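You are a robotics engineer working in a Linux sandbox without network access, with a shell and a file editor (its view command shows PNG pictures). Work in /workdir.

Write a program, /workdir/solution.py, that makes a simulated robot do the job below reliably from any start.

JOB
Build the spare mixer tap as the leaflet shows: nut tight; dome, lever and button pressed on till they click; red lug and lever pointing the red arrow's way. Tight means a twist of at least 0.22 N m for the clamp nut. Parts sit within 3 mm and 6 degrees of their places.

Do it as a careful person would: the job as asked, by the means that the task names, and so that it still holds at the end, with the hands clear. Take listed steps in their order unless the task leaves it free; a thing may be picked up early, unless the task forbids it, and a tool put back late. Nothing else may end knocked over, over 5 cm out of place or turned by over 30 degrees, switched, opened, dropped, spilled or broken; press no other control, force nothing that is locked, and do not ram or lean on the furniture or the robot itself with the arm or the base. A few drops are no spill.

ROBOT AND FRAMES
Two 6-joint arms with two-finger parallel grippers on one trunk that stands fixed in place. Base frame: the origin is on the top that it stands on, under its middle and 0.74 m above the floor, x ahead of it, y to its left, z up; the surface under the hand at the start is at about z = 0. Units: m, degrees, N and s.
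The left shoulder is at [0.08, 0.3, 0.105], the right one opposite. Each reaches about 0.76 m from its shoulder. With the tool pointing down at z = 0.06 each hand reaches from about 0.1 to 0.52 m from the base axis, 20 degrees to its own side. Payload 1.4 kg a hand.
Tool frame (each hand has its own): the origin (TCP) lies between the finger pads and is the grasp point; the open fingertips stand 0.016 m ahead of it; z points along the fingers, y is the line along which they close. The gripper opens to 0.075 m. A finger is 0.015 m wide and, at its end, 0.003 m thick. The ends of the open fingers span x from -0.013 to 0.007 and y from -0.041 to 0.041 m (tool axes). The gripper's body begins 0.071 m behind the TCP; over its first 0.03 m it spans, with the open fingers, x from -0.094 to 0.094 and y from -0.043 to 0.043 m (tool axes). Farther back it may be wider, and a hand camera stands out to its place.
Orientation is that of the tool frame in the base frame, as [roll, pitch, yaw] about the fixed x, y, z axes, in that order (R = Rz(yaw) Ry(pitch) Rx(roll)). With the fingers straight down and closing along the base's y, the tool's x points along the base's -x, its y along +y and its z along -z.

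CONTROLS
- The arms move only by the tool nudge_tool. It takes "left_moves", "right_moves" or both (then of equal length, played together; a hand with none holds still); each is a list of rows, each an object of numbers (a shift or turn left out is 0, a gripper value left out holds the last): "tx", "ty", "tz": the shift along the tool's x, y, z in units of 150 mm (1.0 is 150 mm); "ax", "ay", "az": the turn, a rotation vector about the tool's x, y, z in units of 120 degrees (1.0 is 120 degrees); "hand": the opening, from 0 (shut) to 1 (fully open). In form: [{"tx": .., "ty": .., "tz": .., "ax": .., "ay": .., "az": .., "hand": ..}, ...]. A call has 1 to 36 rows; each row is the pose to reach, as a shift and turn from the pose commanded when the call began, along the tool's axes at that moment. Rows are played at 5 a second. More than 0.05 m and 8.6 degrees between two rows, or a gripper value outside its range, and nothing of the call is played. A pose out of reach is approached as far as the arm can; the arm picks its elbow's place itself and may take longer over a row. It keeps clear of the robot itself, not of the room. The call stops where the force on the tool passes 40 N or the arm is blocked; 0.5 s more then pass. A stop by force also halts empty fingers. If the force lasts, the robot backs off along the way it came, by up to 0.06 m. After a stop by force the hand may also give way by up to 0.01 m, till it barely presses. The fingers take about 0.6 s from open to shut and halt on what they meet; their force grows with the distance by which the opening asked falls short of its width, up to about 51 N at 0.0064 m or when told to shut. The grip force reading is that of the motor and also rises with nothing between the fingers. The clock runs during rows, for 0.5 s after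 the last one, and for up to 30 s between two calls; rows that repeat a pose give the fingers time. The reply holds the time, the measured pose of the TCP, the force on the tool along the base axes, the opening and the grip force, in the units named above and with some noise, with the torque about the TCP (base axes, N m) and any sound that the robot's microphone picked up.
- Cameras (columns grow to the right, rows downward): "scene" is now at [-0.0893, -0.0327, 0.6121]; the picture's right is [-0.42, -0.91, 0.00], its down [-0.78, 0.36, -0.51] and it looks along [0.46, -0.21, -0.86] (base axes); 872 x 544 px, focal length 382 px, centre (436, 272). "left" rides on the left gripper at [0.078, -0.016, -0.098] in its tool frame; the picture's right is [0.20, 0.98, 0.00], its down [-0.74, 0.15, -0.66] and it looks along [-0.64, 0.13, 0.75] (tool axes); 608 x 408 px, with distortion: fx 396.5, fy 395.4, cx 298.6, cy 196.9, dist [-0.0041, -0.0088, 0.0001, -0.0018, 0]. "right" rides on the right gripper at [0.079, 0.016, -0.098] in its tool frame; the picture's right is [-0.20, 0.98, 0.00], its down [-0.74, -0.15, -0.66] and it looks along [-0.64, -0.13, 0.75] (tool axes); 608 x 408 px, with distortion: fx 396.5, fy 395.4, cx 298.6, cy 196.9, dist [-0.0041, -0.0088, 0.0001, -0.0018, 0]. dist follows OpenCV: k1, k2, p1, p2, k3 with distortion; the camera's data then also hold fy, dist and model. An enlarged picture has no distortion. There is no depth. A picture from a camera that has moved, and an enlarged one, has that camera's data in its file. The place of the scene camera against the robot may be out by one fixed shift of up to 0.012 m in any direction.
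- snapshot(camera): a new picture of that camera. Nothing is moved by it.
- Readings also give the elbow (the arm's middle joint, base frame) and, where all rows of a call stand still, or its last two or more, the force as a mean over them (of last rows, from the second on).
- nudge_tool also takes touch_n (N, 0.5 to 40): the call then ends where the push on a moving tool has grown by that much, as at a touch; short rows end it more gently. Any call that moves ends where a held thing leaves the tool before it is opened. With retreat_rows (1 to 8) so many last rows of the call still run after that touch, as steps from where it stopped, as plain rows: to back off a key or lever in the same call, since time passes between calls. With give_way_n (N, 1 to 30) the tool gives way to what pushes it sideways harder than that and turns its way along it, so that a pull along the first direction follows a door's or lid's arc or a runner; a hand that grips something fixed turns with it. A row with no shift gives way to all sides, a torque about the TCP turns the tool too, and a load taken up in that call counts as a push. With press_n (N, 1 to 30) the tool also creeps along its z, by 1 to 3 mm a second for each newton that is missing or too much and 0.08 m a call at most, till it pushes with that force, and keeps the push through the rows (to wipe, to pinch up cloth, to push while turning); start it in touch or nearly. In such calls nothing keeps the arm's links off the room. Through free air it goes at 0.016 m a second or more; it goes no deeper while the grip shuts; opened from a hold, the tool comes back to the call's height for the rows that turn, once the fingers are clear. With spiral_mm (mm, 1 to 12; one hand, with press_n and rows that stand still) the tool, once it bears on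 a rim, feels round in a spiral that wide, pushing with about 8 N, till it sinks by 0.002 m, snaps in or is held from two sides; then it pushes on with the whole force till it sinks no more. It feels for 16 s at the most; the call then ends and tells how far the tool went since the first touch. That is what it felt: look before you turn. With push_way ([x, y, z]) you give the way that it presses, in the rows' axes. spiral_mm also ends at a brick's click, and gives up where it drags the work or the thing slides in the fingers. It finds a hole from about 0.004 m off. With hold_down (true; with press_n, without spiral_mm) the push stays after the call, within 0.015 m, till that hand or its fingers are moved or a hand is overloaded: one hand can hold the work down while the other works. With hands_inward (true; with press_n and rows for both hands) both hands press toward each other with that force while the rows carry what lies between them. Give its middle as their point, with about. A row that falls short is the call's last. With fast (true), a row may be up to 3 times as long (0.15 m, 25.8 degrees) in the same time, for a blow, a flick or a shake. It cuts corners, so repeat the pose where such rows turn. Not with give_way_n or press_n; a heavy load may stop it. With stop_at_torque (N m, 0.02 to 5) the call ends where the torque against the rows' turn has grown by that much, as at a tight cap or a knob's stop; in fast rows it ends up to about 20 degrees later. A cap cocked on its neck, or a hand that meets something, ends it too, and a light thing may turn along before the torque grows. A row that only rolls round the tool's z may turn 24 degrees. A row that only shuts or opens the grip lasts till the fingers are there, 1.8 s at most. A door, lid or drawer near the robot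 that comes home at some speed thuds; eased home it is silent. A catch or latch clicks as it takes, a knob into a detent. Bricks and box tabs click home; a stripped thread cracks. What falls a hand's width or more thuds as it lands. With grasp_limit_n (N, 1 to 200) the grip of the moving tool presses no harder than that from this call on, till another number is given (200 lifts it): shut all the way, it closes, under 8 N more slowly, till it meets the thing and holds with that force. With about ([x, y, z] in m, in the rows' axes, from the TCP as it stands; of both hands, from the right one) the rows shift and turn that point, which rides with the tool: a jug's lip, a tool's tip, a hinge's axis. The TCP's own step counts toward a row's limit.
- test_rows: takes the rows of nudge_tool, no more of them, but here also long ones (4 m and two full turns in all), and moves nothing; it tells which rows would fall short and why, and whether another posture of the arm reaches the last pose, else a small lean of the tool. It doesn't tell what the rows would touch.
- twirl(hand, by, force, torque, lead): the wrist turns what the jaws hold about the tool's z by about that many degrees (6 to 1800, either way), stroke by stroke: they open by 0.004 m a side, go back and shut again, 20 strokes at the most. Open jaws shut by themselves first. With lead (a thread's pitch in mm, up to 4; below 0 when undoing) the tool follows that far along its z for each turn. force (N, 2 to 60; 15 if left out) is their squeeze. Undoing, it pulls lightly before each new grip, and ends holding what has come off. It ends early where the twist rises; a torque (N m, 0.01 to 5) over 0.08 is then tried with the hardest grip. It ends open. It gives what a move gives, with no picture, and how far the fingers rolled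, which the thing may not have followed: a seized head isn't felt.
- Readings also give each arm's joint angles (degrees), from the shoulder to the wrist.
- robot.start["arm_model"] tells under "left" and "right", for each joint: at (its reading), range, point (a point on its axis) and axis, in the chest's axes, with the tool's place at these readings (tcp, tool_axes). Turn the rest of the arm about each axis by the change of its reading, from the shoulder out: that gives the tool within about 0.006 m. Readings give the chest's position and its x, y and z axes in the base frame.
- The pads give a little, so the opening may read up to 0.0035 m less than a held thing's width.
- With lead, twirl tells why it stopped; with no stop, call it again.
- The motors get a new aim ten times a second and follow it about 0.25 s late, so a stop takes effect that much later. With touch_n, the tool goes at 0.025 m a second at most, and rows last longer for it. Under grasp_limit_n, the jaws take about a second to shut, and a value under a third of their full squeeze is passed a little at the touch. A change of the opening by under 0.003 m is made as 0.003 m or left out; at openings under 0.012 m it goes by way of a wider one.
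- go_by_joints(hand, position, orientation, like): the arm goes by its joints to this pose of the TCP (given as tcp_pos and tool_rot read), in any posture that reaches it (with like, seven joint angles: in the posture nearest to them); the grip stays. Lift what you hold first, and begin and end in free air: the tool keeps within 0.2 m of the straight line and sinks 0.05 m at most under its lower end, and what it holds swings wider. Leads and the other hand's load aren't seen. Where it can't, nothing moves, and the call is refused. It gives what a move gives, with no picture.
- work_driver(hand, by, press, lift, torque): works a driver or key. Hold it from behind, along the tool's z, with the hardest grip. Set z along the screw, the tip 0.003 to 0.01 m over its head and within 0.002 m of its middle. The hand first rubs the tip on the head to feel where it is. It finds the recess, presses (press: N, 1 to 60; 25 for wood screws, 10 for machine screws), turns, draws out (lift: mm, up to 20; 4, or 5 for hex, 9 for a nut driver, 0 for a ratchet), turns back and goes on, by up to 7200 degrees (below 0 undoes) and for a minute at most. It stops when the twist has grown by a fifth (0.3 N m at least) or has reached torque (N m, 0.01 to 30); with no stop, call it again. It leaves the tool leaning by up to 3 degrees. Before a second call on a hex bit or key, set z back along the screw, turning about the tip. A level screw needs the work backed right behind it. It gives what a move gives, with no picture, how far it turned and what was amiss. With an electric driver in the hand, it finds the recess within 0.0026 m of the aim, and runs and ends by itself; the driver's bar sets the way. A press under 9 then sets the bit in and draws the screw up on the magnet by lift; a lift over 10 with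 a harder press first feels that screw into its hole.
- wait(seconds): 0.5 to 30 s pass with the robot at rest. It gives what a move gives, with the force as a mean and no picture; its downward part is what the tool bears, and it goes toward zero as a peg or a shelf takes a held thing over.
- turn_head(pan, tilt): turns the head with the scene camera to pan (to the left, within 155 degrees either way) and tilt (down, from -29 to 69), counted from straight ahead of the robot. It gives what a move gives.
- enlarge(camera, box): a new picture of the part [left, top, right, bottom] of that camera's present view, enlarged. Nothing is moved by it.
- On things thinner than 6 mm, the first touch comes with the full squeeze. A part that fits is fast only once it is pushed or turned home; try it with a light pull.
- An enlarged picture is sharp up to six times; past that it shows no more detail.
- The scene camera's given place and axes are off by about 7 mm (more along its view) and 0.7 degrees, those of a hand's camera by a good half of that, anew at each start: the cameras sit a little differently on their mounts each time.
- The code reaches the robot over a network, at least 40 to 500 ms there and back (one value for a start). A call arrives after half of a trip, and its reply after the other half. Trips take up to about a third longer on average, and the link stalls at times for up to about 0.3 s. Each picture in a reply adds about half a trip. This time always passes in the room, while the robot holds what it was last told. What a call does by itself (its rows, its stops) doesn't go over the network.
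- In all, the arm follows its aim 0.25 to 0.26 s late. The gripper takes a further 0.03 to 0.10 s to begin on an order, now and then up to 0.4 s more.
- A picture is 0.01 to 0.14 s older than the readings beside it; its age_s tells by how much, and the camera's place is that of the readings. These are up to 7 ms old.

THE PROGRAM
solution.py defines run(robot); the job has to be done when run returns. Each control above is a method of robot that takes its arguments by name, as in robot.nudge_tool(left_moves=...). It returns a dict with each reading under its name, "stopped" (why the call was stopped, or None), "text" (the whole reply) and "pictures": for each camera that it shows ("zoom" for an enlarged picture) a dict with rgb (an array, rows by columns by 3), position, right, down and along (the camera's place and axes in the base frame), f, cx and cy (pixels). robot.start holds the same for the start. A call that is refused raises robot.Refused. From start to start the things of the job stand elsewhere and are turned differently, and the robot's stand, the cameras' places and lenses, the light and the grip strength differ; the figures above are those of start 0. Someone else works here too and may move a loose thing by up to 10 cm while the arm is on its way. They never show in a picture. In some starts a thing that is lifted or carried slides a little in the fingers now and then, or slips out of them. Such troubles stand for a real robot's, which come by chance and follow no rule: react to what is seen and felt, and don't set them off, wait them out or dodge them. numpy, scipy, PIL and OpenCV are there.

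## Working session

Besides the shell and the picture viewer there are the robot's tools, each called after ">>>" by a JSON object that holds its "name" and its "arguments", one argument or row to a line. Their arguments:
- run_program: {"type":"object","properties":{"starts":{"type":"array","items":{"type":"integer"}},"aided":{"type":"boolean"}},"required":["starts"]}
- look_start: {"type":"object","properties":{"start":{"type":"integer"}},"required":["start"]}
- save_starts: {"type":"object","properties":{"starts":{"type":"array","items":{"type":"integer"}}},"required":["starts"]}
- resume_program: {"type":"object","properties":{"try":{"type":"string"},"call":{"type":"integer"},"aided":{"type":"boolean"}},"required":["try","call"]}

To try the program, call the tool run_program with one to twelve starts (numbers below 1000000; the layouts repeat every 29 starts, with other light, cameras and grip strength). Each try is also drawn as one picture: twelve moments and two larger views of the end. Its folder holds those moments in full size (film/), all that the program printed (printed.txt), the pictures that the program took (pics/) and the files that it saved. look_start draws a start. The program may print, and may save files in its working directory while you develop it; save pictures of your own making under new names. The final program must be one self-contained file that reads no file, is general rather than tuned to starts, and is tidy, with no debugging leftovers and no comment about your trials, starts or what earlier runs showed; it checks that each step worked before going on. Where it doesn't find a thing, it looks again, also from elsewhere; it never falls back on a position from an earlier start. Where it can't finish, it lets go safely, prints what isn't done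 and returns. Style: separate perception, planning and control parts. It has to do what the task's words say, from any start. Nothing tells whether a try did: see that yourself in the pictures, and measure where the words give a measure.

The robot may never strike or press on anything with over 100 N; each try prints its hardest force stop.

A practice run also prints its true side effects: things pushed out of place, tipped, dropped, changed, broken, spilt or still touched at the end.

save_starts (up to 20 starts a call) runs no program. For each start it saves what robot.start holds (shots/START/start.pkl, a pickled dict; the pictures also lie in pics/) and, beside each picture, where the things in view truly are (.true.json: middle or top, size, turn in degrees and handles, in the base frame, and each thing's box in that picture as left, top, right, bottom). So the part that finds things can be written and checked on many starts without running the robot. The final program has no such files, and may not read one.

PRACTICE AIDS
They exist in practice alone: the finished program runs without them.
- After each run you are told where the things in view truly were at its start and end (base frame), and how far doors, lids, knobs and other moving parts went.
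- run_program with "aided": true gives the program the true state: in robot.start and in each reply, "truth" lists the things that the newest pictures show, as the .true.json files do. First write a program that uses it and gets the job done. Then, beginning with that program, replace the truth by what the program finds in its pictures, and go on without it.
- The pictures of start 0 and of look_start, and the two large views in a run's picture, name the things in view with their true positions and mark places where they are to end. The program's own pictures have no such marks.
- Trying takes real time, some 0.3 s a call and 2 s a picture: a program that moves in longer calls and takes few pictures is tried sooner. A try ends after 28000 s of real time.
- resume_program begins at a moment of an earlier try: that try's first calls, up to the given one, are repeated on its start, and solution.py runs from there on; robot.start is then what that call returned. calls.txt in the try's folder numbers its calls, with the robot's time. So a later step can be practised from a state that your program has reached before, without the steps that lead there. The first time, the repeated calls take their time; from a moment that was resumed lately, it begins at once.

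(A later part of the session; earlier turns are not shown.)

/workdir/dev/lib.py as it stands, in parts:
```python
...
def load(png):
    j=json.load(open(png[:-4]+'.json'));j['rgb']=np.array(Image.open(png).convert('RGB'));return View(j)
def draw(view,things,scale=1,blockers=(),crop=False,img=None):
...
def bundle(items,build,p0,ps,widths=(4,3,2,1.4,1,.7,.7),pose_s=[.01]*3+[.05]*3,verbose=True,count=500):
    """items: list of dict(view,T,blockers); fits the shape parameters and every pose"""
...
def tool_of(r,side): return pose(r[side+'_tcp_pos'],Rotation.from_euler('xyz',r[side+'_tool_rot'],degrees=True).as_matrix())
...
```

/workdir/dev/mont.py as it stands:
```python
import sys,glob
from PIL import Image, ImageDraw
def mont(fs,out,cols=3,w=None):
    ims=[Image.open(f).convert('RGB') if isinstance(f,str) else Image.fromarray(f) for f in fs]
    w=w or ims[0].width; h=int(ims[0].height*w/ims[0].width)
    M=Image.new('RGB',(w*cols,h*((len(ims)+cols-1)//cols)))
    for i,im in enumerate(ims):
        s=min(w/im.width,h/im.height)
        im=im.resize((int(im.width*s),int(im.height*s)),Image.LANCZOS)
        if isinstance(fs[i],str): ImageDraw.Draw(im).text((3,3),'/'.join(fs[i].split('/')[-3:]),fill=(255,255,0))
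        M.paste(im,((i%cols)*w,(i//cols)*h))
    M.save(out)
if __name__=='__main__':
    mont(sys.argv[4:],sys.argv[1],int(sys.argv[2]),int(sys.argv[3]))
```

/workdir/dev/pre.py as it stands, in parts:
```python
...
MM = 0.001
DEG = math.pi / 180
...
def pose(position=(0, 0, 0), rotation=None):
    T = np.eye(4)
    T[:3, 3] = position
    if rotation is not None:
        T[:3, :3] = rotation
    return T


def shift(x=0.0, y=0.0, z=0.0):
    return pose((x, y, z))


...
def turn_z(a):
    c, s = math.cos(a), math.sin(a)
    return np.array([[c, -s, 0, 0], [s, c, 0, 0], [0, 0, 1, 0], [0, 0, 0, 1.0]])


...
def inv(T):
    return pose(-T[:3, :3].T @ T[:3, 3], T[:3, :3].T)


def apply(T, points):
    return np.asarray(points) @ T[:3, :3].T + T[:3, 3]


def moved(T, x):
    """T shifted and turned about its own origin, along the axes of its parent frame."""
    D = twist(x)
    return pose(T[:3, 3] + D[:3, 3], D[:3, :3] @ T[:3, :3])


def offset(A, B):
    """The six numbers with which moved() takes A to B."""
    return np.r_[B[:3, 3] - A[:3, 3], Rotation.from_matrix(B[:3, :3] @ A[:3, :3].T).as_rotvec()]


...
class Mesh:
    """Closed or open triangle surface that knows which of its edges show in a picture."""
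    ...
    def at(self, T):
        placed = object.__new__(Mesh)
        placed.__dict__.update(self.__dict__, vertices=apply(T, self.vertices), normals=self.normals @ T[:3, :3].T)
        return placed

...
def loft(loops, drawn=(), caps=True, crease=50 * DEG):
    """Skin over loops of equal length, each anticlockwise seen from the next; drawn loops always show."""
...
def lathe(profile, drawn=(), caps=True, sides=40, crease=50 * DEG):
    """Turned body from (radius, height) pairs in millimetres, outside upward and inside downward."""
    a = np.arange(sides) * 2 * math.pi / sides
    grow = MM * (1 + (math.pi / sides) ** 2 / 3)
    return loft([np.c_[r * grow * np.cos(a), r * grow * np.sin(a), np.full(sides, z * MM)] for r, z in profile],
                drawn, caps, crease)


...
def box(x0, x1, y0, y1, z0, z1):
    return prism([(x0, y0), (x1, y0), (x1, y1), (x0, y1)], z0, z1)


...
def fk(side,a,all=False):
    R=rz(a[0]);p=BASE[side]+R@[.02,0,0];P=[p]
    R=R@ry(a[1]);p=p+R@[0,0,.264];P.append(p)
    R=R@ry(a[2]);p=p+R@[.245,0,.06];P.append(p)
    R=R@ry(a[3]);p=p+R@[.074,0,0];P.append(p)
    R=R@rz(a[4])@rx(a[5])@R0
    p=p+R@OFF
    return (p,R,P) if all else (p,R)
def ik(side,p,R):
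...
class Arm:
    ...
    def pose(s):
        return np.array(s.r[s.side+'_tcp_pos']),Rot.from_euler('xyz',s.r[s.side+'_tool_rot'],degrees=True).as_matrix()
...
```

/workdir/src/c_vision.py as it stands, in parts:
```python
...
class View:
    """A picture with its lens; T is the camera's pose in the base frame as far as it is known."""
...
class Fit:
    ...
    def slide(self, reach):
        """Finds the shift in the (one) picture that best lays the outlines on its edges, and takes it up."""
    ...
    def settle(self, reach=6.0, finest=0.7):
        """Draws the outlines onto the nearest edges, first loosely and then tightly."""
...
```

View /tmp/a.png

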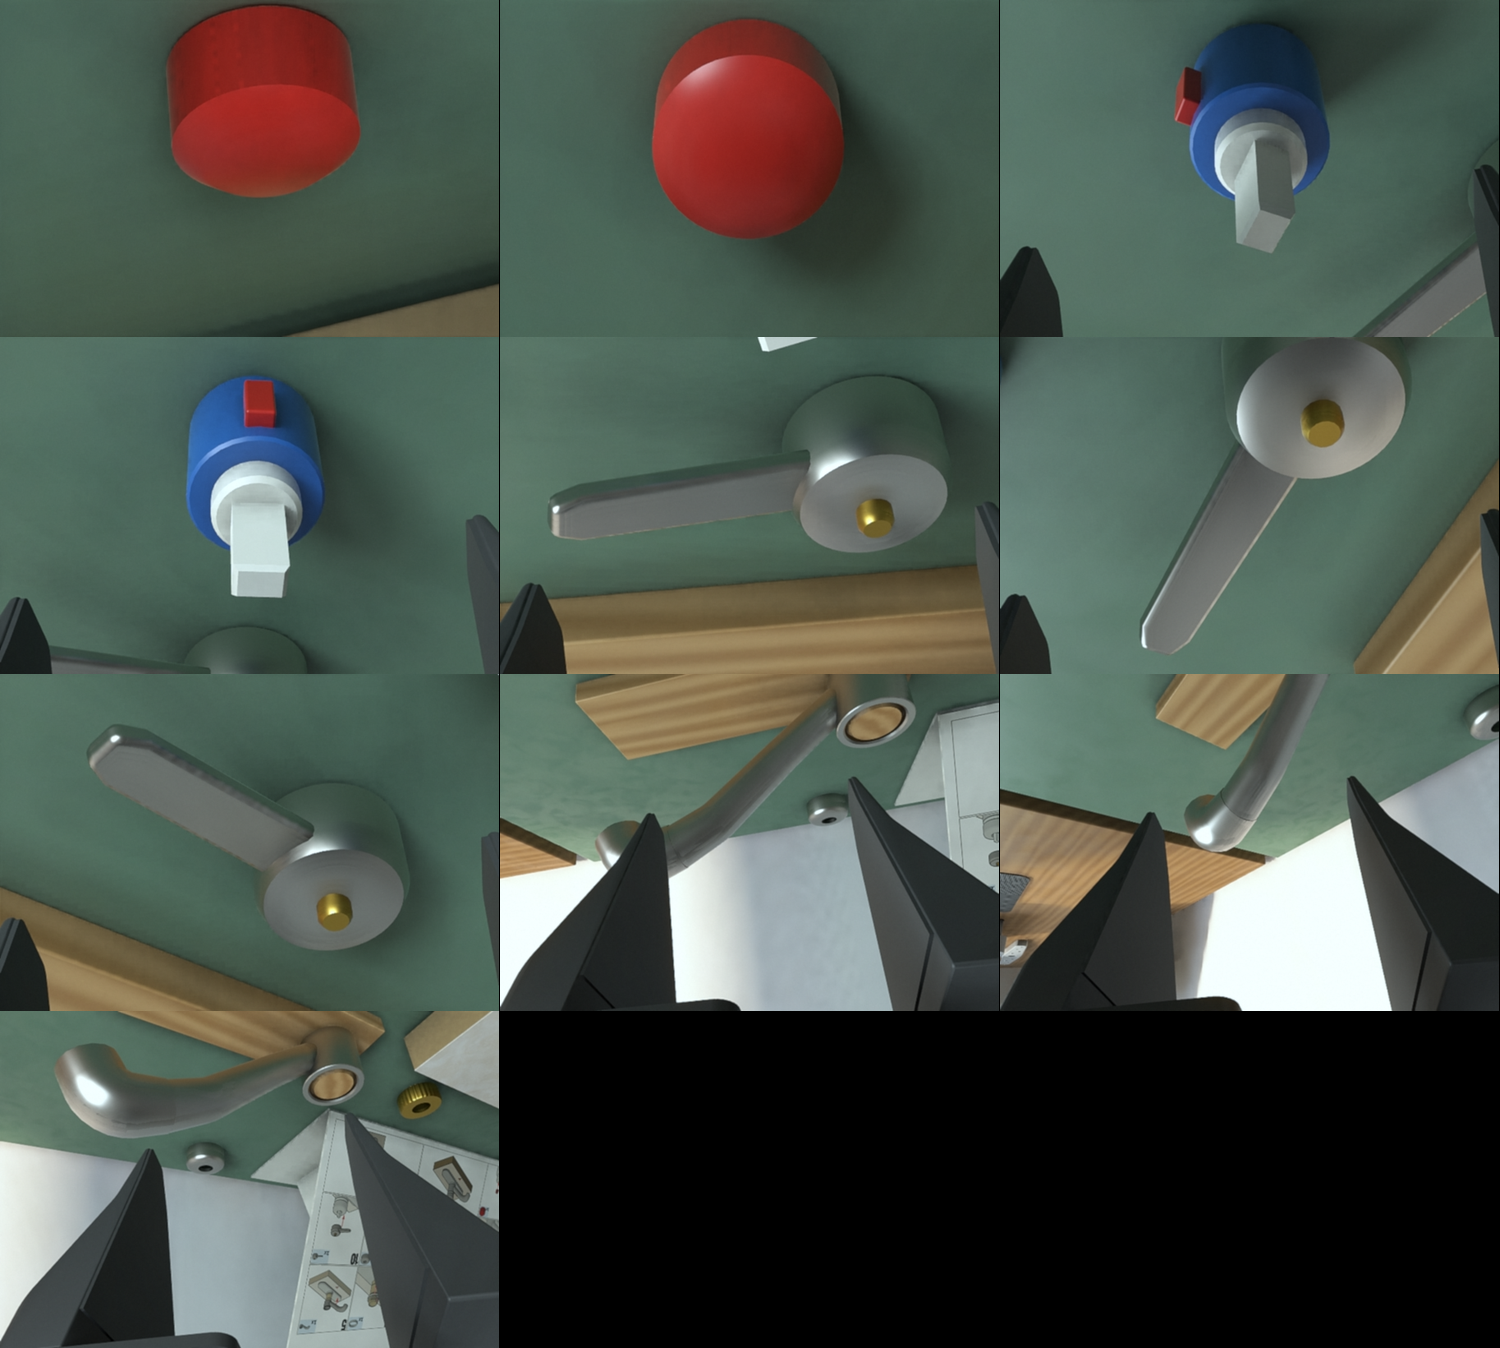

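View /tmp/c.png

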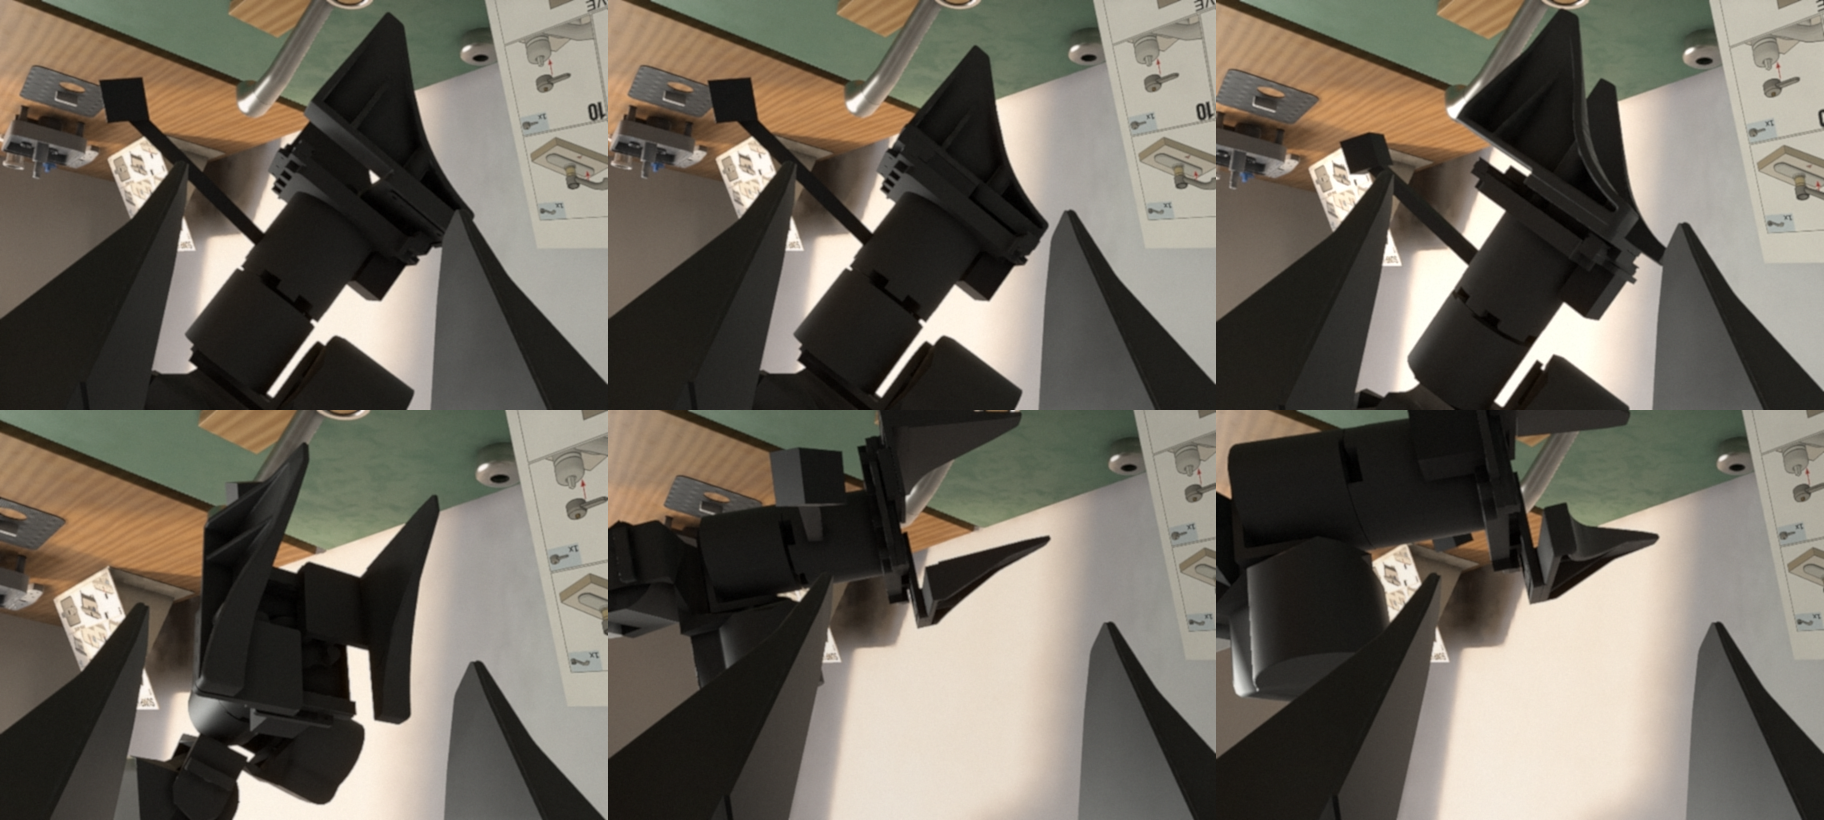

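```bash
cd /workdir/dev; python3 - <<'EOF'
from lib import *
import re,kin
L=pickle.load(open('../runs/007_start8/log.pkl','rb'))
for e in [e for e in L if e['tag']=='self']:
    m=re.search(r'\(row (\d+): ([^;]*); short by ([\d.]+)',e['text'])
    if not m: print(e['k'],'free');continue
    k=int(m[1])-1;p,R=e['P'][k];r=p[0]-.06+float(m[3])
    T=pose((.06+r,-.3,p[2]),R);c=apply(T,[.079,.016,-.098])-[.06,-.3,0];a=kin.ik('right',T[:3,3],R)
    print(e['k'],'r %.3f'%r,m[2][:22],'cam r,z %.3f %.3f'%(np.hypot(*c[:2]),c[2]),None if a is None else (a/DEG).round(0)) if 'body' in m[2] else print(e['k'],'r %.3f'%r,m[2][:22],None if a is None else (a/DEG).round(0))
for e in [e for e in L if e['tag']=='stiff']:
    T=tool_of(e['r'],'right');a=kin.ik('right',T[:3,3],T[:3,:3]);c=kin.ik('right',e['cp'],e['cR'])
    J=np.array([offset(T,pose(*kin.fk('right',a+d)))/1e-5 for d in np.eye(6)*1e-5])
    print(((T[:3,3]-e['cp'])*1e3).round(1),round(T[2,3]*1e3,1),e['r']['right_force'],e['r']['right_moment'],'dq',((a-c)/DEG).round(2),'tau',(J@np.r_[e['r']['right_force'],e['r']['right_moment']]).round(2))
EOF
```

```text
(0.015, -15, 0) r 0.135 the arm would meet the cam r,z 0.086 0.130 [ 0.  1. 44. 59.  0. -0.]
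(0.015, -15, 45) r 0.125 the arm would meet the cam r,z 0.081 0.130 [ 18.  -5.  50.  58.  -7. -26.]
(0.015, -15, 90) r 0.099 the arm would meet the cam r,z 0.097 0.130 [ 41. -23.  63.  60. -11. -48.]
(0.015, -15, -45) r 0.070 the arm would meet the cam r,z 0.066 0.130 [-25. -18.  60.  62.   5.  19.]
(0.015, -15, -90) r 0.108 the arm would meet the cam r,z 0.134 0.130 [-38. -21.  62.  59.  12.  51.]
(0.015, 0, 0) r 0.165 the arm would meet the cam r,z 0.087 0.113 [ 0. -8. 48. 50.  0. -0.]
(0.015, 0, 45) r 0.128 the arm would meet the cam r,z 0.075 0.113 [ 11. -20.  57.  53.   0. -34.]
(0.015, 0, 90) r 0.105 the arm would meet the cam r,z 0.119 0.113 [ 23. -34.  64.  61.   0. -67.]
(0.015, 0, -45) r 0.091 the arm would meet the cam r,z 0.082 0.113 [-14. -31.  62.  58.   0.  31.]
(0.015, 0, -90) r 0.112 the arm would meet the cam r,z 0.150 0.113 [-21. -32.  63.  59.   0.  69.]
(0.015, 15, 0) r 0.195 the arm would meet the cam r,z 0.095 0.089 [  0. -17.  54.  38.   0.  -0.]
(0.015, 15, 45) r 0.122 the arm would meet the cam r,z 0.072 0.089 [ -0. -37.  64.  53.  11. -44.]
(0.015, 15, 90) r 0.109 the arm would meet the cam r,z 0.138 0.089 [ -0. -36.  63.  63.  15. -90.]
(0.015, 15, -45) r 0.110 the arm would meet the cam r,z 0.097 0.089 [  0. -41.  65.  55. -11.  44.]
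(0.015, 15, -90) r 0.112 the arm would meet the cam r,z 0.163 0.089 [  0. -35.  63.  63. -15.  90.]
(0.015, 30, 0) r 0.203 the arm would meet the cam r,z 0.087 0.060 [  0. -31.  65.  26.   0.  -0.]
(0.015, 30, 45) r 0.148 the arm would meet the cam r,z 0.090 0.060 [-15. -39.  66.  47.  26. -57.]
(0.015, 30, 90) r 0.107 the arm would meet the cam r,z 0.149 0.060 [ -23.  -28.   62.   69.   27. -116.]
(0.015, 30, -45) r 0.122 the arm would meet the cam r,z 0.107 0.060 [ 19. -47.  68.  55. -27.  61.]
(0.015, 30, -90) r 0.107 the arm would meet the cam r,z 0.170 0.060 [ 23. -28.  62.  69. -27. 116.]
(0.1, -15, 0) r 0.386 joint 4 at its end (1  None
(0.1, -15, 45) r 0.369 joint 4 at its end (1  [  8.  42. -34.  93.  -9. -36.]
(0.1, -15, 90) r 0.074 the arm would meet the cam r,z 0.077 0.215 [ 49. -33.  48.  87. -10. -40.]
(0.1, -15, -45) r 0.369 joint 4 at its end (1  [ -8.  42. -34.  93.   9.  36.]
(0.1, -15, -90) r 0.070 joint 4 at its end (1  [-51. -34.  48.  87.   9.  38.]
(0.1, 0, 0) r 0.105 the arm would meet the cam r,z 0.031 0.198 [  0. -28.  41.  77.   0.  -0.]
(0.1, 0, 45) r 0.077 the arm would meet the cam r,z 0.046 0.198 [ 16. -37.  45.  82.   0. -29.]
(0.1, 0, 90) r 0.072 joint 4 at its end (1  [ 31. -44.  47.  87.   0. -59.]
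(0.1, 0, -45) r 0.078 the arm would meet the cam r,z 0.075 0.198 [-16. -37.  45.  82.   0.  29.]
(0.1, 0, -90) r 0.075 the arm would meet the cam r,z 0.121 0.198 [-30. -43.  47.  86.   0.  60.]
(0.1, 15, 0) r 0.143 the arm would meet the cam r,z 0.044 0.174 [  0. -34.  43.  66.   0.  -0.]
(0.1, 15, 45) r 0.083 the arm would meet the cam r,z 0.061 0.174 [ -0. -48.  47.  80.  11. -44.]
(0.1, 15, 90) r 0.085 joint 4 at its end (1  [ -0. -44.  46.  88.  15. -90.]
(0.1, 15, -45) r 0.083 the arm would meet the cam r,z 0.086 0.174 [  0. -48.  47.  80. -11.  44.]
(0.1, 15, -90) r 0.085 joint 4 at its end (1  [  0. -44.  46.  88. -15.  90.]
(0.1, 30, 0) r 0.189 the arm would meet the cam r,z 0.073 0.145 [  0. -39.  48.  50.   0.  -0.]
(0.1, 30, 45) r 0.089 the arm would meet the cam r,z 0.072 0.145 [-29. -52.  49.  84.  29. -72.]
(0.1, 30, 90) r 0.124 joint 4 at its end (1  [ -20.  -29.   42.   88.   28. -113.]
(0.1, 30, -45) r 0.085 the arm would meet the cam r,z 0.095 0.145 [ 31. -53.  49.  85. -29.  74.]
(0.1, 30, -90) r 0.124 joint 4 at its end (1  [ 20. -29.  42.  88. -28. 113.]
(0.18, 15, 0) r 0.099 joint 4 at its end (1  [  0. -39.  26.  88.   0.  -0.]
(0.18, 15, 45) r 0.128 joint 4 at its end (1  [ -0. -32.  23.  88.  11. -44.]
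(0.18, 15, -45) r 0.127 joint 4 at its end (1  [  0. -32.  23.  88. -11.  44.]
(0.18, 30, 0) r 0.066 joint 4 at its end (1  [  0. -58.  31.  88.   0.  -0.]
(0.18, 30, 45) r 0.124 joint 4 at its end (1  [-19. -40.  28.  88.  27. -61.]
(0.18, 30, -45) r 0.121 joint 4 at its end (1  [ 20. -40.  28.  88. -27.  61.]
[-0.4 -0.8  1.9] 64.4 [-1.1, -0.7, 0.4] [-0.01, -0.02, -0.01] dq [ 0.23 -0.5   0.1   0.17 -0.6   0.35] tau [ 0.09 -0.07  0.26  0.27  0.03  0.01]
[-0.6 -0.5  2. ] 61.5 [-0.8, 0.6, -0.4] [-0.02, -0.01, 0.01] dq [ 0.28 -0.41 -0.04  0.31 -0.56  0.31] tau [0.32 0.13 0.15 0.05 0.15 0.02]
[-1.  -0.5  1.9] 58.4 [-0.1, -0.3, 0.3] [-0.04, 0.01, 0.0] dq [ 0.34 -0.47  0.04  0.29 -0.58  0.36] tau [-0.04 -0.04  0.04  0.09 -0.04 -0.02]
[ 0.4 -0.7  4.4] 57.9 [-0.1, 0.5, 2.5] [-0.02, 0.02, -0.01] dq [ 0.06 -0.66 -0.32  0.61 -0.41  0.1 ] tau [ 0.12 -0.72 -0.82 -0.19  0.05  0.03]
[1.1 0.4 7.2] 57.7 [0.3, -0.1, 3.4] [-0.03, 0.06, -0.02] dq [ 0.14 -0.82 -0.75  0.91 -0.49  0.14] tau [-0.11 -0.94 -1.   -0.17 -0.05  0.01]
[ 1.8  1.2 10.1] 57.6 [-1.6, -0.5, 5.6] [-0.06, 0.04, 0.0] dq [ 0.14 -1.15 -1.02  1.11 -0.49  0.2 ] tau [ 0.26 -1.51 -1.18  0.06  0.1   0.02]
[ 3.2  2.3 12.8] 57.3 [-1.1, -1.1, 6.4] [-0.02, 0.04, 0.0] dq [ 0.08 -1.48 -1.19  0.99 -0.47  0.1 ] tau [ 0.02 -1.79 -1.43 -0.01 -0.01 -0.  ]
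[ 3.8  2.9 15.9] 57.4 [-1.8, -1.8, 9.3] [-0.06, 0.05, -0.03] dq [ 0.06 -1.89 -1.43  1.22 -0.42  0.05] tau [-0.   -2.57 -1.98  0.06 -0.05  0.01]
[ 4.6  4.  18.5] 57.0 [-2.0, -1.7, 10.6] [-0.08, 0.08, 0.01] dq [ 0.08 -2.23 -1.58  1.21 -0.42  0.03] tau [ 0.11 -2.94 -2.35 -0.    0.01 -0.02]
[ 6.2  5.8 21.4] 56.9 [-2.0, -2.8, 11.6] [-0.07, 0.07, -0.02] dq [ 0.09 -2.45 -1.89  1.13 -0.42 -0.01] tau [-0.16 -3.24 -2.44  0.07 -0.14 -0.03]
[ 7.4  7.4 24.4] 56.9 [-3.0, -2.4, 13.5] [-0.05, 0.07, -0.04] dq [ 0.13 -2.69 -2.23  1.21 -0.47  0.07] tau [ 0.14 -3.83 -2.96 -0.02  0.02  0.04]
[ 8.7  9.3 27.1] 56.6 [-1.9, -2.6, 16.0] [-0.08, 0.05, 0.0] dq [ 0.2  -2.93 -2.47  1.08 -0.5   0.08] tau [-0.12 -4.65 -3.94 -0.37 -0.16 -0.05]
[-0.6 -1.   3.2] 66.0 [0.1, 0.4, 0.4] [-0.02, -0.02, -0.03] dq [ 0.1  -0.65  0.08  0.29 -0.33  0.18] tau [ 0.03 -0.13 -0.18 -0.07  0.01  0.04]
[-0.1 -1.1  3.7] 63.5 [-0.4, 0.5, 0.1] [-0.05, -0.01, 0.0] dq [ 0.03 -0.62 -0.08  0.41 -0.33  0.11] tau [ 0.2  -0.   -0.02  0.01  0.06  0.03]
[ 0.2 -0.6  2.9] 59.7 [-0.5, -0.6, -0.3] [-0.04, 0.03, -0.04] dq [ 0.05 -0.47 -0.1   0.28 -0.33  0.13] tau [-0.05  0.17  0.34  0.22 -0.02  0.03]
[ 0.4 -0.3  4.2] 58.0 [0.3, 0.8, 2.7] [-0.01, 0.02, 0.02] dq [ 0.07 -0.55 -0.31  0.48 -0.34  0.14] tau [ 0.12 -0.81 -0.75 -0.05  0.07 -0.  ]
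[ 0.4 -0.2  7.1] 57.9 [0.1, 0.8, 4.0] [-0.06, 0.03, 0.0] dq [ 0.08 -0.69 -0.8   1.1  -0.34  0.16] tau [ 0.15 -1.14 -0.93  0.09  0.08  0.02]
[ 0.5 -0.1  9.8] 57.6 [-0.7, -0.8, 6.1] [-0.02, -0.01, -0.01] dq [ 0.09 -0.99 -1.05  1.46 -0.37  0.17] tau [-0.02 -1.73 -0.91  0.53 -0.   -0.  ]
[ 0.5 -0.2 12.8] 57.6 [0.7, 0.5, 8.4] [-0.07, 0.0, -0.02] dq [ 0.04 -1.19 -1.48  2.07 -0.27  0.11] tau [-0.07 -2.45 -1.89  0.22 -0.04  0.01]
[ 0.5 -0.2 15.7] 57.5 [0.6, 1.6, 10.6] [-0.04, 0.05, -0.01] dq [ 0.04 -1.36 -1.93  2.69 -0.27  0.11] tau [ 0.19 -3.11 -2.54  0.16  0.16  0.04]
[ 0.5 -0.3 18.7] 57.5 [0.3, 1.0, 11.9] [-0.04, 0.06, 0.02] dq [ 0.03 -1.56 -2.36  3.32 -0.27  0.1 ] tau [ 0.16 -3.46 -2.6   0.38  0.14 -0.  ]
[ 0.5 -0.3 21.6] 57.4 [1.4, 2.6, 13.8] [-0.1, 0.08, 0.01] dq [ 0.03 -1.74 -2.79  3.93 -0.27  0.1 ] tau [ 0.24 -4.05 -3.5   0.06  0.18  0.03]
[ 0.5 -0.3 24.5] 57.3 [0.9, 1.3, 15.3] [-0.08, 0.06, -0.01] dq [ 0.04 -2.12 -2.99  4.32 -0.3   0.11] tau [ 0.06 -4.45 -3.46  0.39  0.09  0.02]
[ 0.2 -0.3 27.3] 57.1 [0.3, 0.3, 16.3] [-0.14, 0.09, 0.0] dq [ 0.07 -2.92 -2.66  4.18 -0.29  0.14] tau [-0.   -4.62 -3.3   0.73  0.03 -0.01]
```

```bash
cd /workdir/dev
cat > shp1.py <<'EOF'
from lib import *
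L6=pickle.load(open('../runs/006_start8/log.pkl','rb'));L7=pickle.load(open('../runs/007_start8/log.pkl','rb'))
def items_for(es,W,m,reach=50,spread=[.003]*3+[.004]*3,settle=10):
    out=[]
    for e in es:
        v=View(e['pic']);v.T=e['C'];T0=inv(v.T)@W
        f=Fit(lambda x:[(v,m,moved(T0,x))],spread).slide(reach).settle(settle)
        out.append(dict(view=v,T=moved(T0,f.x),T0=T0,s=[.002]*3+[.001]*3))
    return out
def show(items,m,out='/tmp/a.png',cols=2,w=760,scale=2):
    mont([draw(i['view'],[(m,i['T'])],scale) for i in items],out,cols,w)
    for i in items:
        if 'T0' in i: o=offset(i['view'].T@i['T0'],i['view'].T@i['T']);print((o[:3]*1e3).round(1),(o[3:]/DEG).round(1))
def post(p):
    h,ro,rt,ri,z1,z2,zs,top,ow,rtop,zt,rin,zin,sx0,sx1,sy0,sy1,sz0,sz1,zs2,pin,ax0,ax1,aw,pr,ph=p
    m=box(-80,80,-150,150,0,h)
    m=m+lathe([(ro,h),(ro,z1-ow),(ro,z1+ow),(ro,z2-ow),(ro,z2+ow),(ro,zs),(rt,zs2),(rt,zt),(rtop,top),(rin,top),(ri,zin),(ri,100)],drawn=(1,2,3,4,10),crease=80*DEG)
    m=m+box(sx0,sx1,sy0,sy1,sz0,sz1)+box(sx0,sx1,-sy1,-sy0,sz0,sz1)
    for s in(-1,1): m=m+lathe([(pr,h),(pr,h+ph-4),(1.2,h+ph)],sides=12).at(shift(0,s*pin*MM,0))
    m=m+Mesh(np.array([(ax0,-aw,h+.1),(ax1,0,h+.1),(ax0,aw,h+.1)])*MM,[(0,1,2)],[(0,1),(1,2),(0,2)])
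    return m
if __name__=='__main__':
  p0=np.array([37,18.7,17.6,14.5,65.5,94.5,108.5,126,1.1,16,123,15.2,125,13.8,17.3,3.7,6,110,126.5,110,95.8,53.8,73.7,10.8,2.7,10.5])
  ps=np.array([1,.5,.5,.5,2,2,2,2,.3,.5,2,.5,2,1,1,1,1,2,2,2,1,1,1,1,.5,1])
  B=pose((.269,.002,0))@turn_z(math.pi)
  I=items_for(L6[:4],B,post(p0))
  p=bundle(I,post,p0,ps,widths=(6,4,3,2,1.4,1,.7))
  v=load('../runs/003_start8/pics/007_zoom.png');J=[dict(view=v,T=moved(inv(v.T)@B,[0.0077,-0.0069,-0.0064,0.0203,0.0148,0.0015]))]
  ALL=pickle.load(open('/tmp/board_all.pkl','rb'));W=[i for i in ALL[19] if i['sup']>.83]
  p=bundle(I+J+W,post,p,ps,widths=(2,2,1.4,1.4,1,1,1,.7,.7))
  show(I,post(p))
EOF
python3 shp1.py
```

```text
p [ 36.45  19.03  17.97  15.15  64.14  93.52 108.28 123.35   0.01  16.64 120.67  15.31 123.55  13.96  17.81   3.65   6.02 109.41 123.66 109.86  96.32  53.8   73.7   10.8
   2.99  10.36] 
 sd [0.13 0.04 0.04 0.03 0.14 0.11 0.22 0.12 0.02 0.06 0.19 0.08 0.11 0.05 0.04 0.03 0.03 0.13 0.12 0.81 0.26 1.   1.   1.   0.14 0.21] 
 support [0.88 0.85 0.91 0.84]
p [ 36.65  18.72  17.75  14.93  63.8   92.91 107.69 122.39  -0.    16.39 119.7   15.02 122.49  13.78  17.56   3.59   5.95 108.56 122.57 109.09  95.73  53.55  73.47  10.98
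   2.79  10.68] 
 sd [0.06 0.02 0.03 0.02 0.08 0.07 0.18 0.08 0.02 0.05 0.15 0.04 0.07 0.05 0.03 0.03 0.03 0.1  0.08 1.22 0.07 0.08 0.22 0.13 0.06 0.15] 
 support [0.83 0.86 0.89 0.82 0.93 0.86 0.88 0.86 0.9  0.93 0.92 0.93 0.91 0.91 0.91 0.93 0.9  0.94 0.9  0.92 0.89 0.87 0.91 0.88 0.89 0.83]
[-2.8 -0.7  1.3] [ 0.   0.1 -0.2]
[-1.9  0.   2.8] [-0.1  0.2 -0. ]
[-1.8 -0.5  0.2] [-0.   0.2 -0.2]
[-2.   0.5  4.2] [0.1 0.2 0.2]
```

View /tmp/a.png

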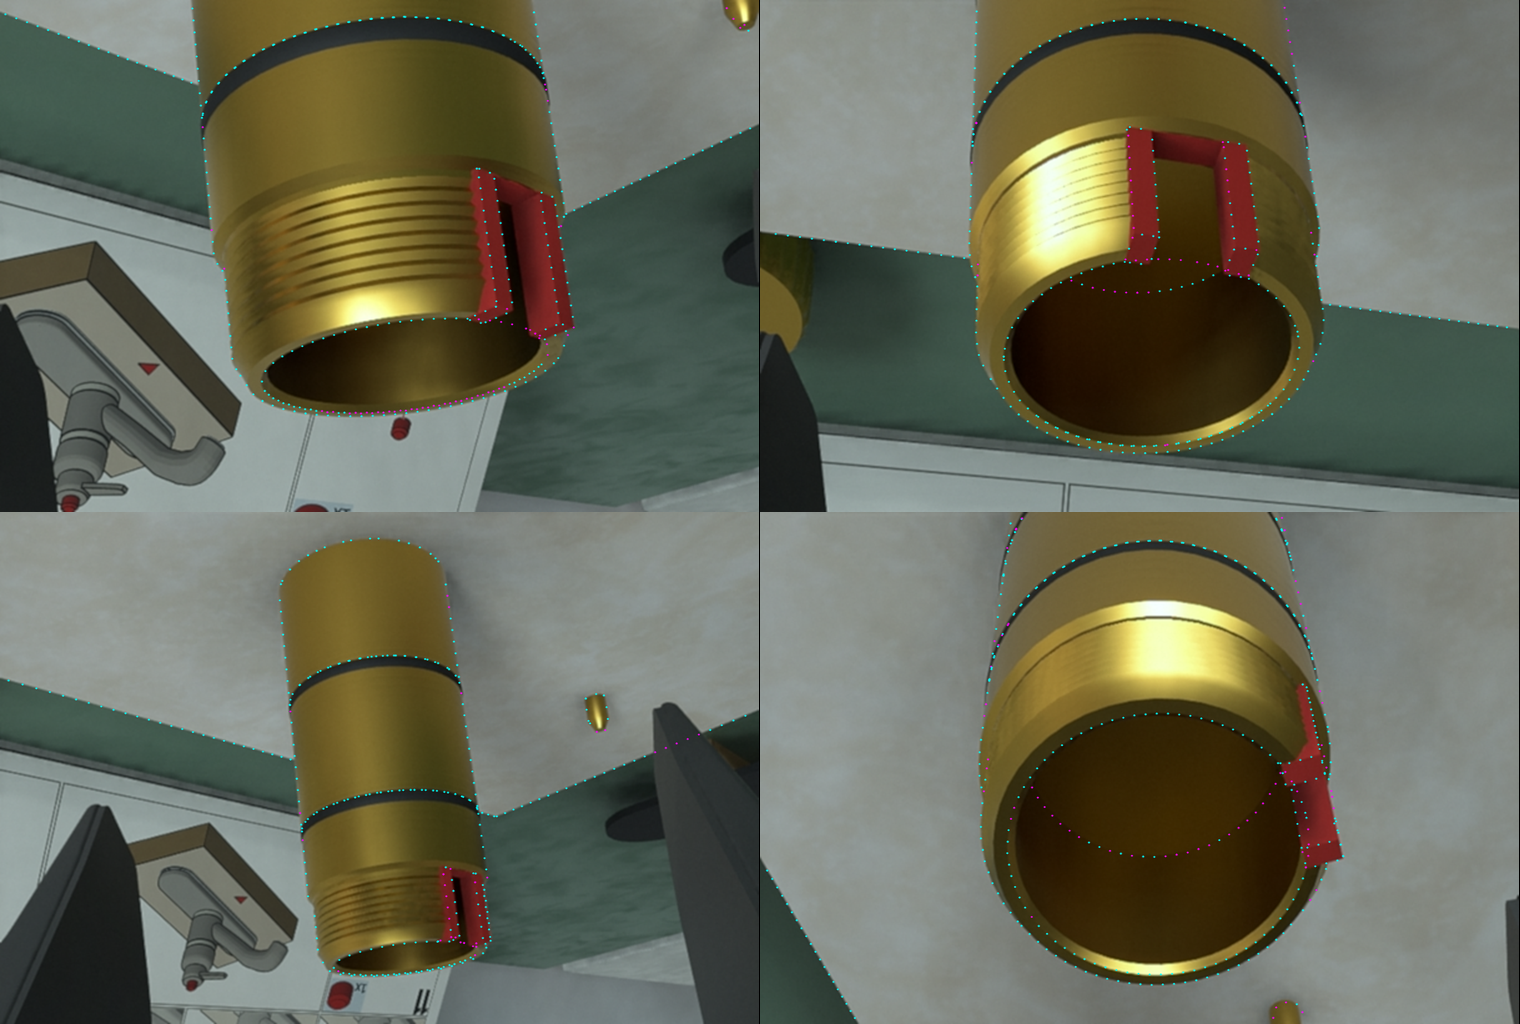

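```bash
cd /workdir/dev; cat > shp2.py <<'EOF'
from shp1 import *
p0=np.array([36.65,18.72,17.75,14.2,65.2,94.3,107.7,122.4,1.4,16.39,119.7,15.02,121.5,13.78,17.56,3.59,5.95,108.56,122.57,109.09,95.73,53.55,73.47,10.98,2.79,10.68])
ps=np.array([1,.5,.5,.2,1,1,2,2,.1,.5,2,.2,.3,1,1,1,1,2,2,2,1,1,1,1,.5,1])
B=pose((.267,.002,.002))@turn_z(math.pi)
I=items_for(L6[:4],B,post(p0))
v=load('../runs/003_start8/pics/007_zoom.png');J=[dict(view=v,T=moved(inv(v.T)@pose((.269,.002,0))@turn_z(math.pi),[0.0077,-0.0069,-0.0064,0.0203,0.0148,0.0015]))]
ALL=pickle.load(open('/tmp/board_all.pkl','rb'));W=[i for i in ALL[19] if i['sup']>.83]
p=bundle(I+J+W,post,p0,ps,widths=(2,2,1.4,1.4,1,1,1,.7,.7))
D=[draw(i['view'],[(post(p),i['T'])],1) for i in I[:2]]
def ring(p):
    ro,ri,h,c=p
    return lathe([(ri,0),(ro,0),(ro,h-c),(ro-c,h),(ri+c,h),(ri,h-c),(ri,0)],caps=False,crease=60*DEG,drawn=(3,4))
def nut(p):
    ro,rt,h,zc,rh,t=p
    return lathe([(ro,0),(ro,zc),(rt,h),(rh,h),(rh,h-t)],drawn=(2,3,4),crease=80*DEG)
def dome(p):
    ro,z1,r2,z2,r3,z3,r4,h,rh,t=p
    return lathe([(ro,0),(ro,z1),(r2,z2),(r3,z3),(r4,h),(rh,h),(rh,h-t)],crease=80*DEG)
def button(p):
    ro,z1,r2,z2,h=p
    return lathe([(ro,0),(ro,z1),(r2,z2),(.3,h)],drawn=(1,),crease=80*DEG)
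def cart(p):
    ro,h1,c,rc,h2,c2,sx,sy,h,lx,ly,lz0,lz1=p
    return lathe([(ro,0),(ro,h1-c),(ro-c,h1),(rc,h1),(rc,h2-c2),(rc-c2,h2)],crease=80*DEG,drawn=(1,))+box(-sx,sx,-sy,sy,h2,h)+box(13,lx,-ly,ly,lz0,lz1)
def lever(p):
    ro,z1,rt,z2,z3,rp,h,L,w,w2,za,zb,za2,zb2,L1=p
    return lathe([(ro,0),(ro,z1),(rt,z2),(rp,z3),(rp,h-.8),(rp-.6,h)],drawn=(2,),crease=70*DEG)+loft([np.array([(x,-y,a),(x,y,a),(x,y,b),(x,-y,b)])*MM for x,y,a,b in ((15,w,za,zb),(L1,w,za2,zb2),(L,w2,za2+.8,zb2))])
for name,fn,p0,ps,es,W in [
 ('ring',ring,[24,19.2,8,.6],[.1,.5,.5,.2],L6[7:9],pose((.131,.029,0))),
 ('nut',nut,[21.2,20.3,18,17,9,3],[.2,.5,.3,1,1,1],L6[4:6],pose((.4,-.06,0))),
 ('dome',dome,[25,18,24,22,21,25,17,26,9,3],[.1,1,.5,1,.5,1,1,.3,1,1],L6[6:7],pose((.605,-.237,0))),
 ('button',button,[8.5,8.5,5,10,10.5],[.1,1,.5,.5,.3],L7[0:2],pose((.219,-.194,0))),
 ('cart',cart,[13.8,26,.8,8,31,.8,4,4.5,52,17,3,10,22],[.2,2,.3,1,2,.3,1,1,.3,.5,1,2,2],L7[2:4],pose((.2155,-.3346,0))@turn_z(-165*DEG)),
 ('lever',lever,[18,20,15,26,28,3.3,34,68,7.5,4,18,23,24,29,60],[.1,2,1,1,1,.5,.3,.5,1,1,3,3,3,3,3],L7[4:7],pose((.2885,-.3129,0))@turn_z(-105*DEG))]:
    print(name);I=items_for(es,W,fn(np.array(p0,float)),reach=90,settle=14)
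    p=bundle(I,fn,p0,ps,widths=(8,6,4,3,2,1.4,1,1,.7,.7))
    for i in I:
        o=offset(i['view'].T@i['T0'],i['view'].T@i['T']);print('  ',(o[:3]*1e3).round(1),(o[3:]/DEG).round(1))
    D+=[draw(i['view'],[(fn(p),i['T'])],1,crop=True) for i in I[:2]]
mont(D,'/tmp/a.png',4,450)
EOF
python3 shp2.py
```

```text
p [ 36.56  18.75  17.82  14.3   65.15  94.21 108.   122.68   1.24  16.47 119.92  14.86 121.92  13.84  17.64   3.61   5.97 108.81 122.87 108.22  95.75  53.54  73.46  10.99
   2.77  10.73] 
 sd [0.08 0.02 0.03 0.02 0.1  0.09 0.23 0.1  0.02 0.05 0.17 0.07 0.1  0.05 0.03 0.03 0.03 0.12 0.1  1.03 0.07 0.08 0.22 0.12 0.06 0.15] 
 support [0.9  0.83 0.9  0.83 0.93 0.89 0.89 0.85 0.89 0.91 0.9  0.91 0.95 0.9  0.92 0.92 0.91 0.93 0.91 0.9  0.89 0.9  0.9  0.86 0.9  0.88]
ring
p [24.02 19.02  6.92  0.01] 
 sd [0.09 0.07 0.03 0.01] 
 support [0.8  0.98]
   [-2.2 -5.  -0.1] [0.6 0.1 0. ]
   [-1.9 -3.3  3. ] [0.3 0.1 0. ]
nut
p [21.49 20.34 17.36 13.79  9.58  3.99] 
 sd [0.12 0.11 0.12 0.18 0.05 0.04] 
 support [0.8  0.87]
   [-4.5  0.1 -2.3] [-0.2  0.   0. ]
   [-1.7  2.3  0.6] [-0.3 -0.1 -0. ]
dome
p [25.06 15.73 24.23 21.5  21.22 24.03 17.   25.51  9.73  4.83] 
 sd [0.09 0.49 0.1  0.12 0.22 0.16 1.   0.1  0.04 0.05] 
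 support [0.9]
   [-1.8  6.1 -3.3] [-0.2  0.1 -0. ]
button
p [ 8.51  8.17  5.   10.   10.5 ] 
 sd [0.06 0.06 0.5  0.5  0.3 ] 
 support [0.88 0.98]
   [-2.  -0.5 -5.4] [-0.1  0.4 -0. ]
   [-1.6 -1.1 -3.6] [-0.4  0.1  0. ]
cart
p [14.32 25.87  0.76  9.27 32.1   1.12  3.6   5.19 51.54 17.58  2.93  9.   21.21] 
 sd [0.06 0.14 0.08 0.05 0.16 0.12 0.02 0.03 0.22 0.09 0.04 0.15 0.15] 
 support [0.9  0.88]
   [ 0.8 -0.5 -9. ] [-1.   0.6 -0. ]
   [ 2.1  2.2 -8.5] [-0.4  0.1  0.3]
lever
p [17.97 16.99 15.95 21.31 28.22  3.09 33.98 68.44  7.06  4.44 16.6  18.17 31.96 31.76 62.34] 
 sd [0.06 0.18 0.06 0.1  0.96 0.12 0.18 0.23 0.03 0.12 0.1  0.09 0.14 0.14 0.25] 
 support [0.67 0.68 0.6 ]
   [-0.8  2.9 -7. ] [-0.4  0.3  0.3]
   [-0.9  1.2 -5.4] [-0.2  0.3  0.1]
   [-1.5  2.2 -5.4] [ 0.   0.1 -0.3]
```

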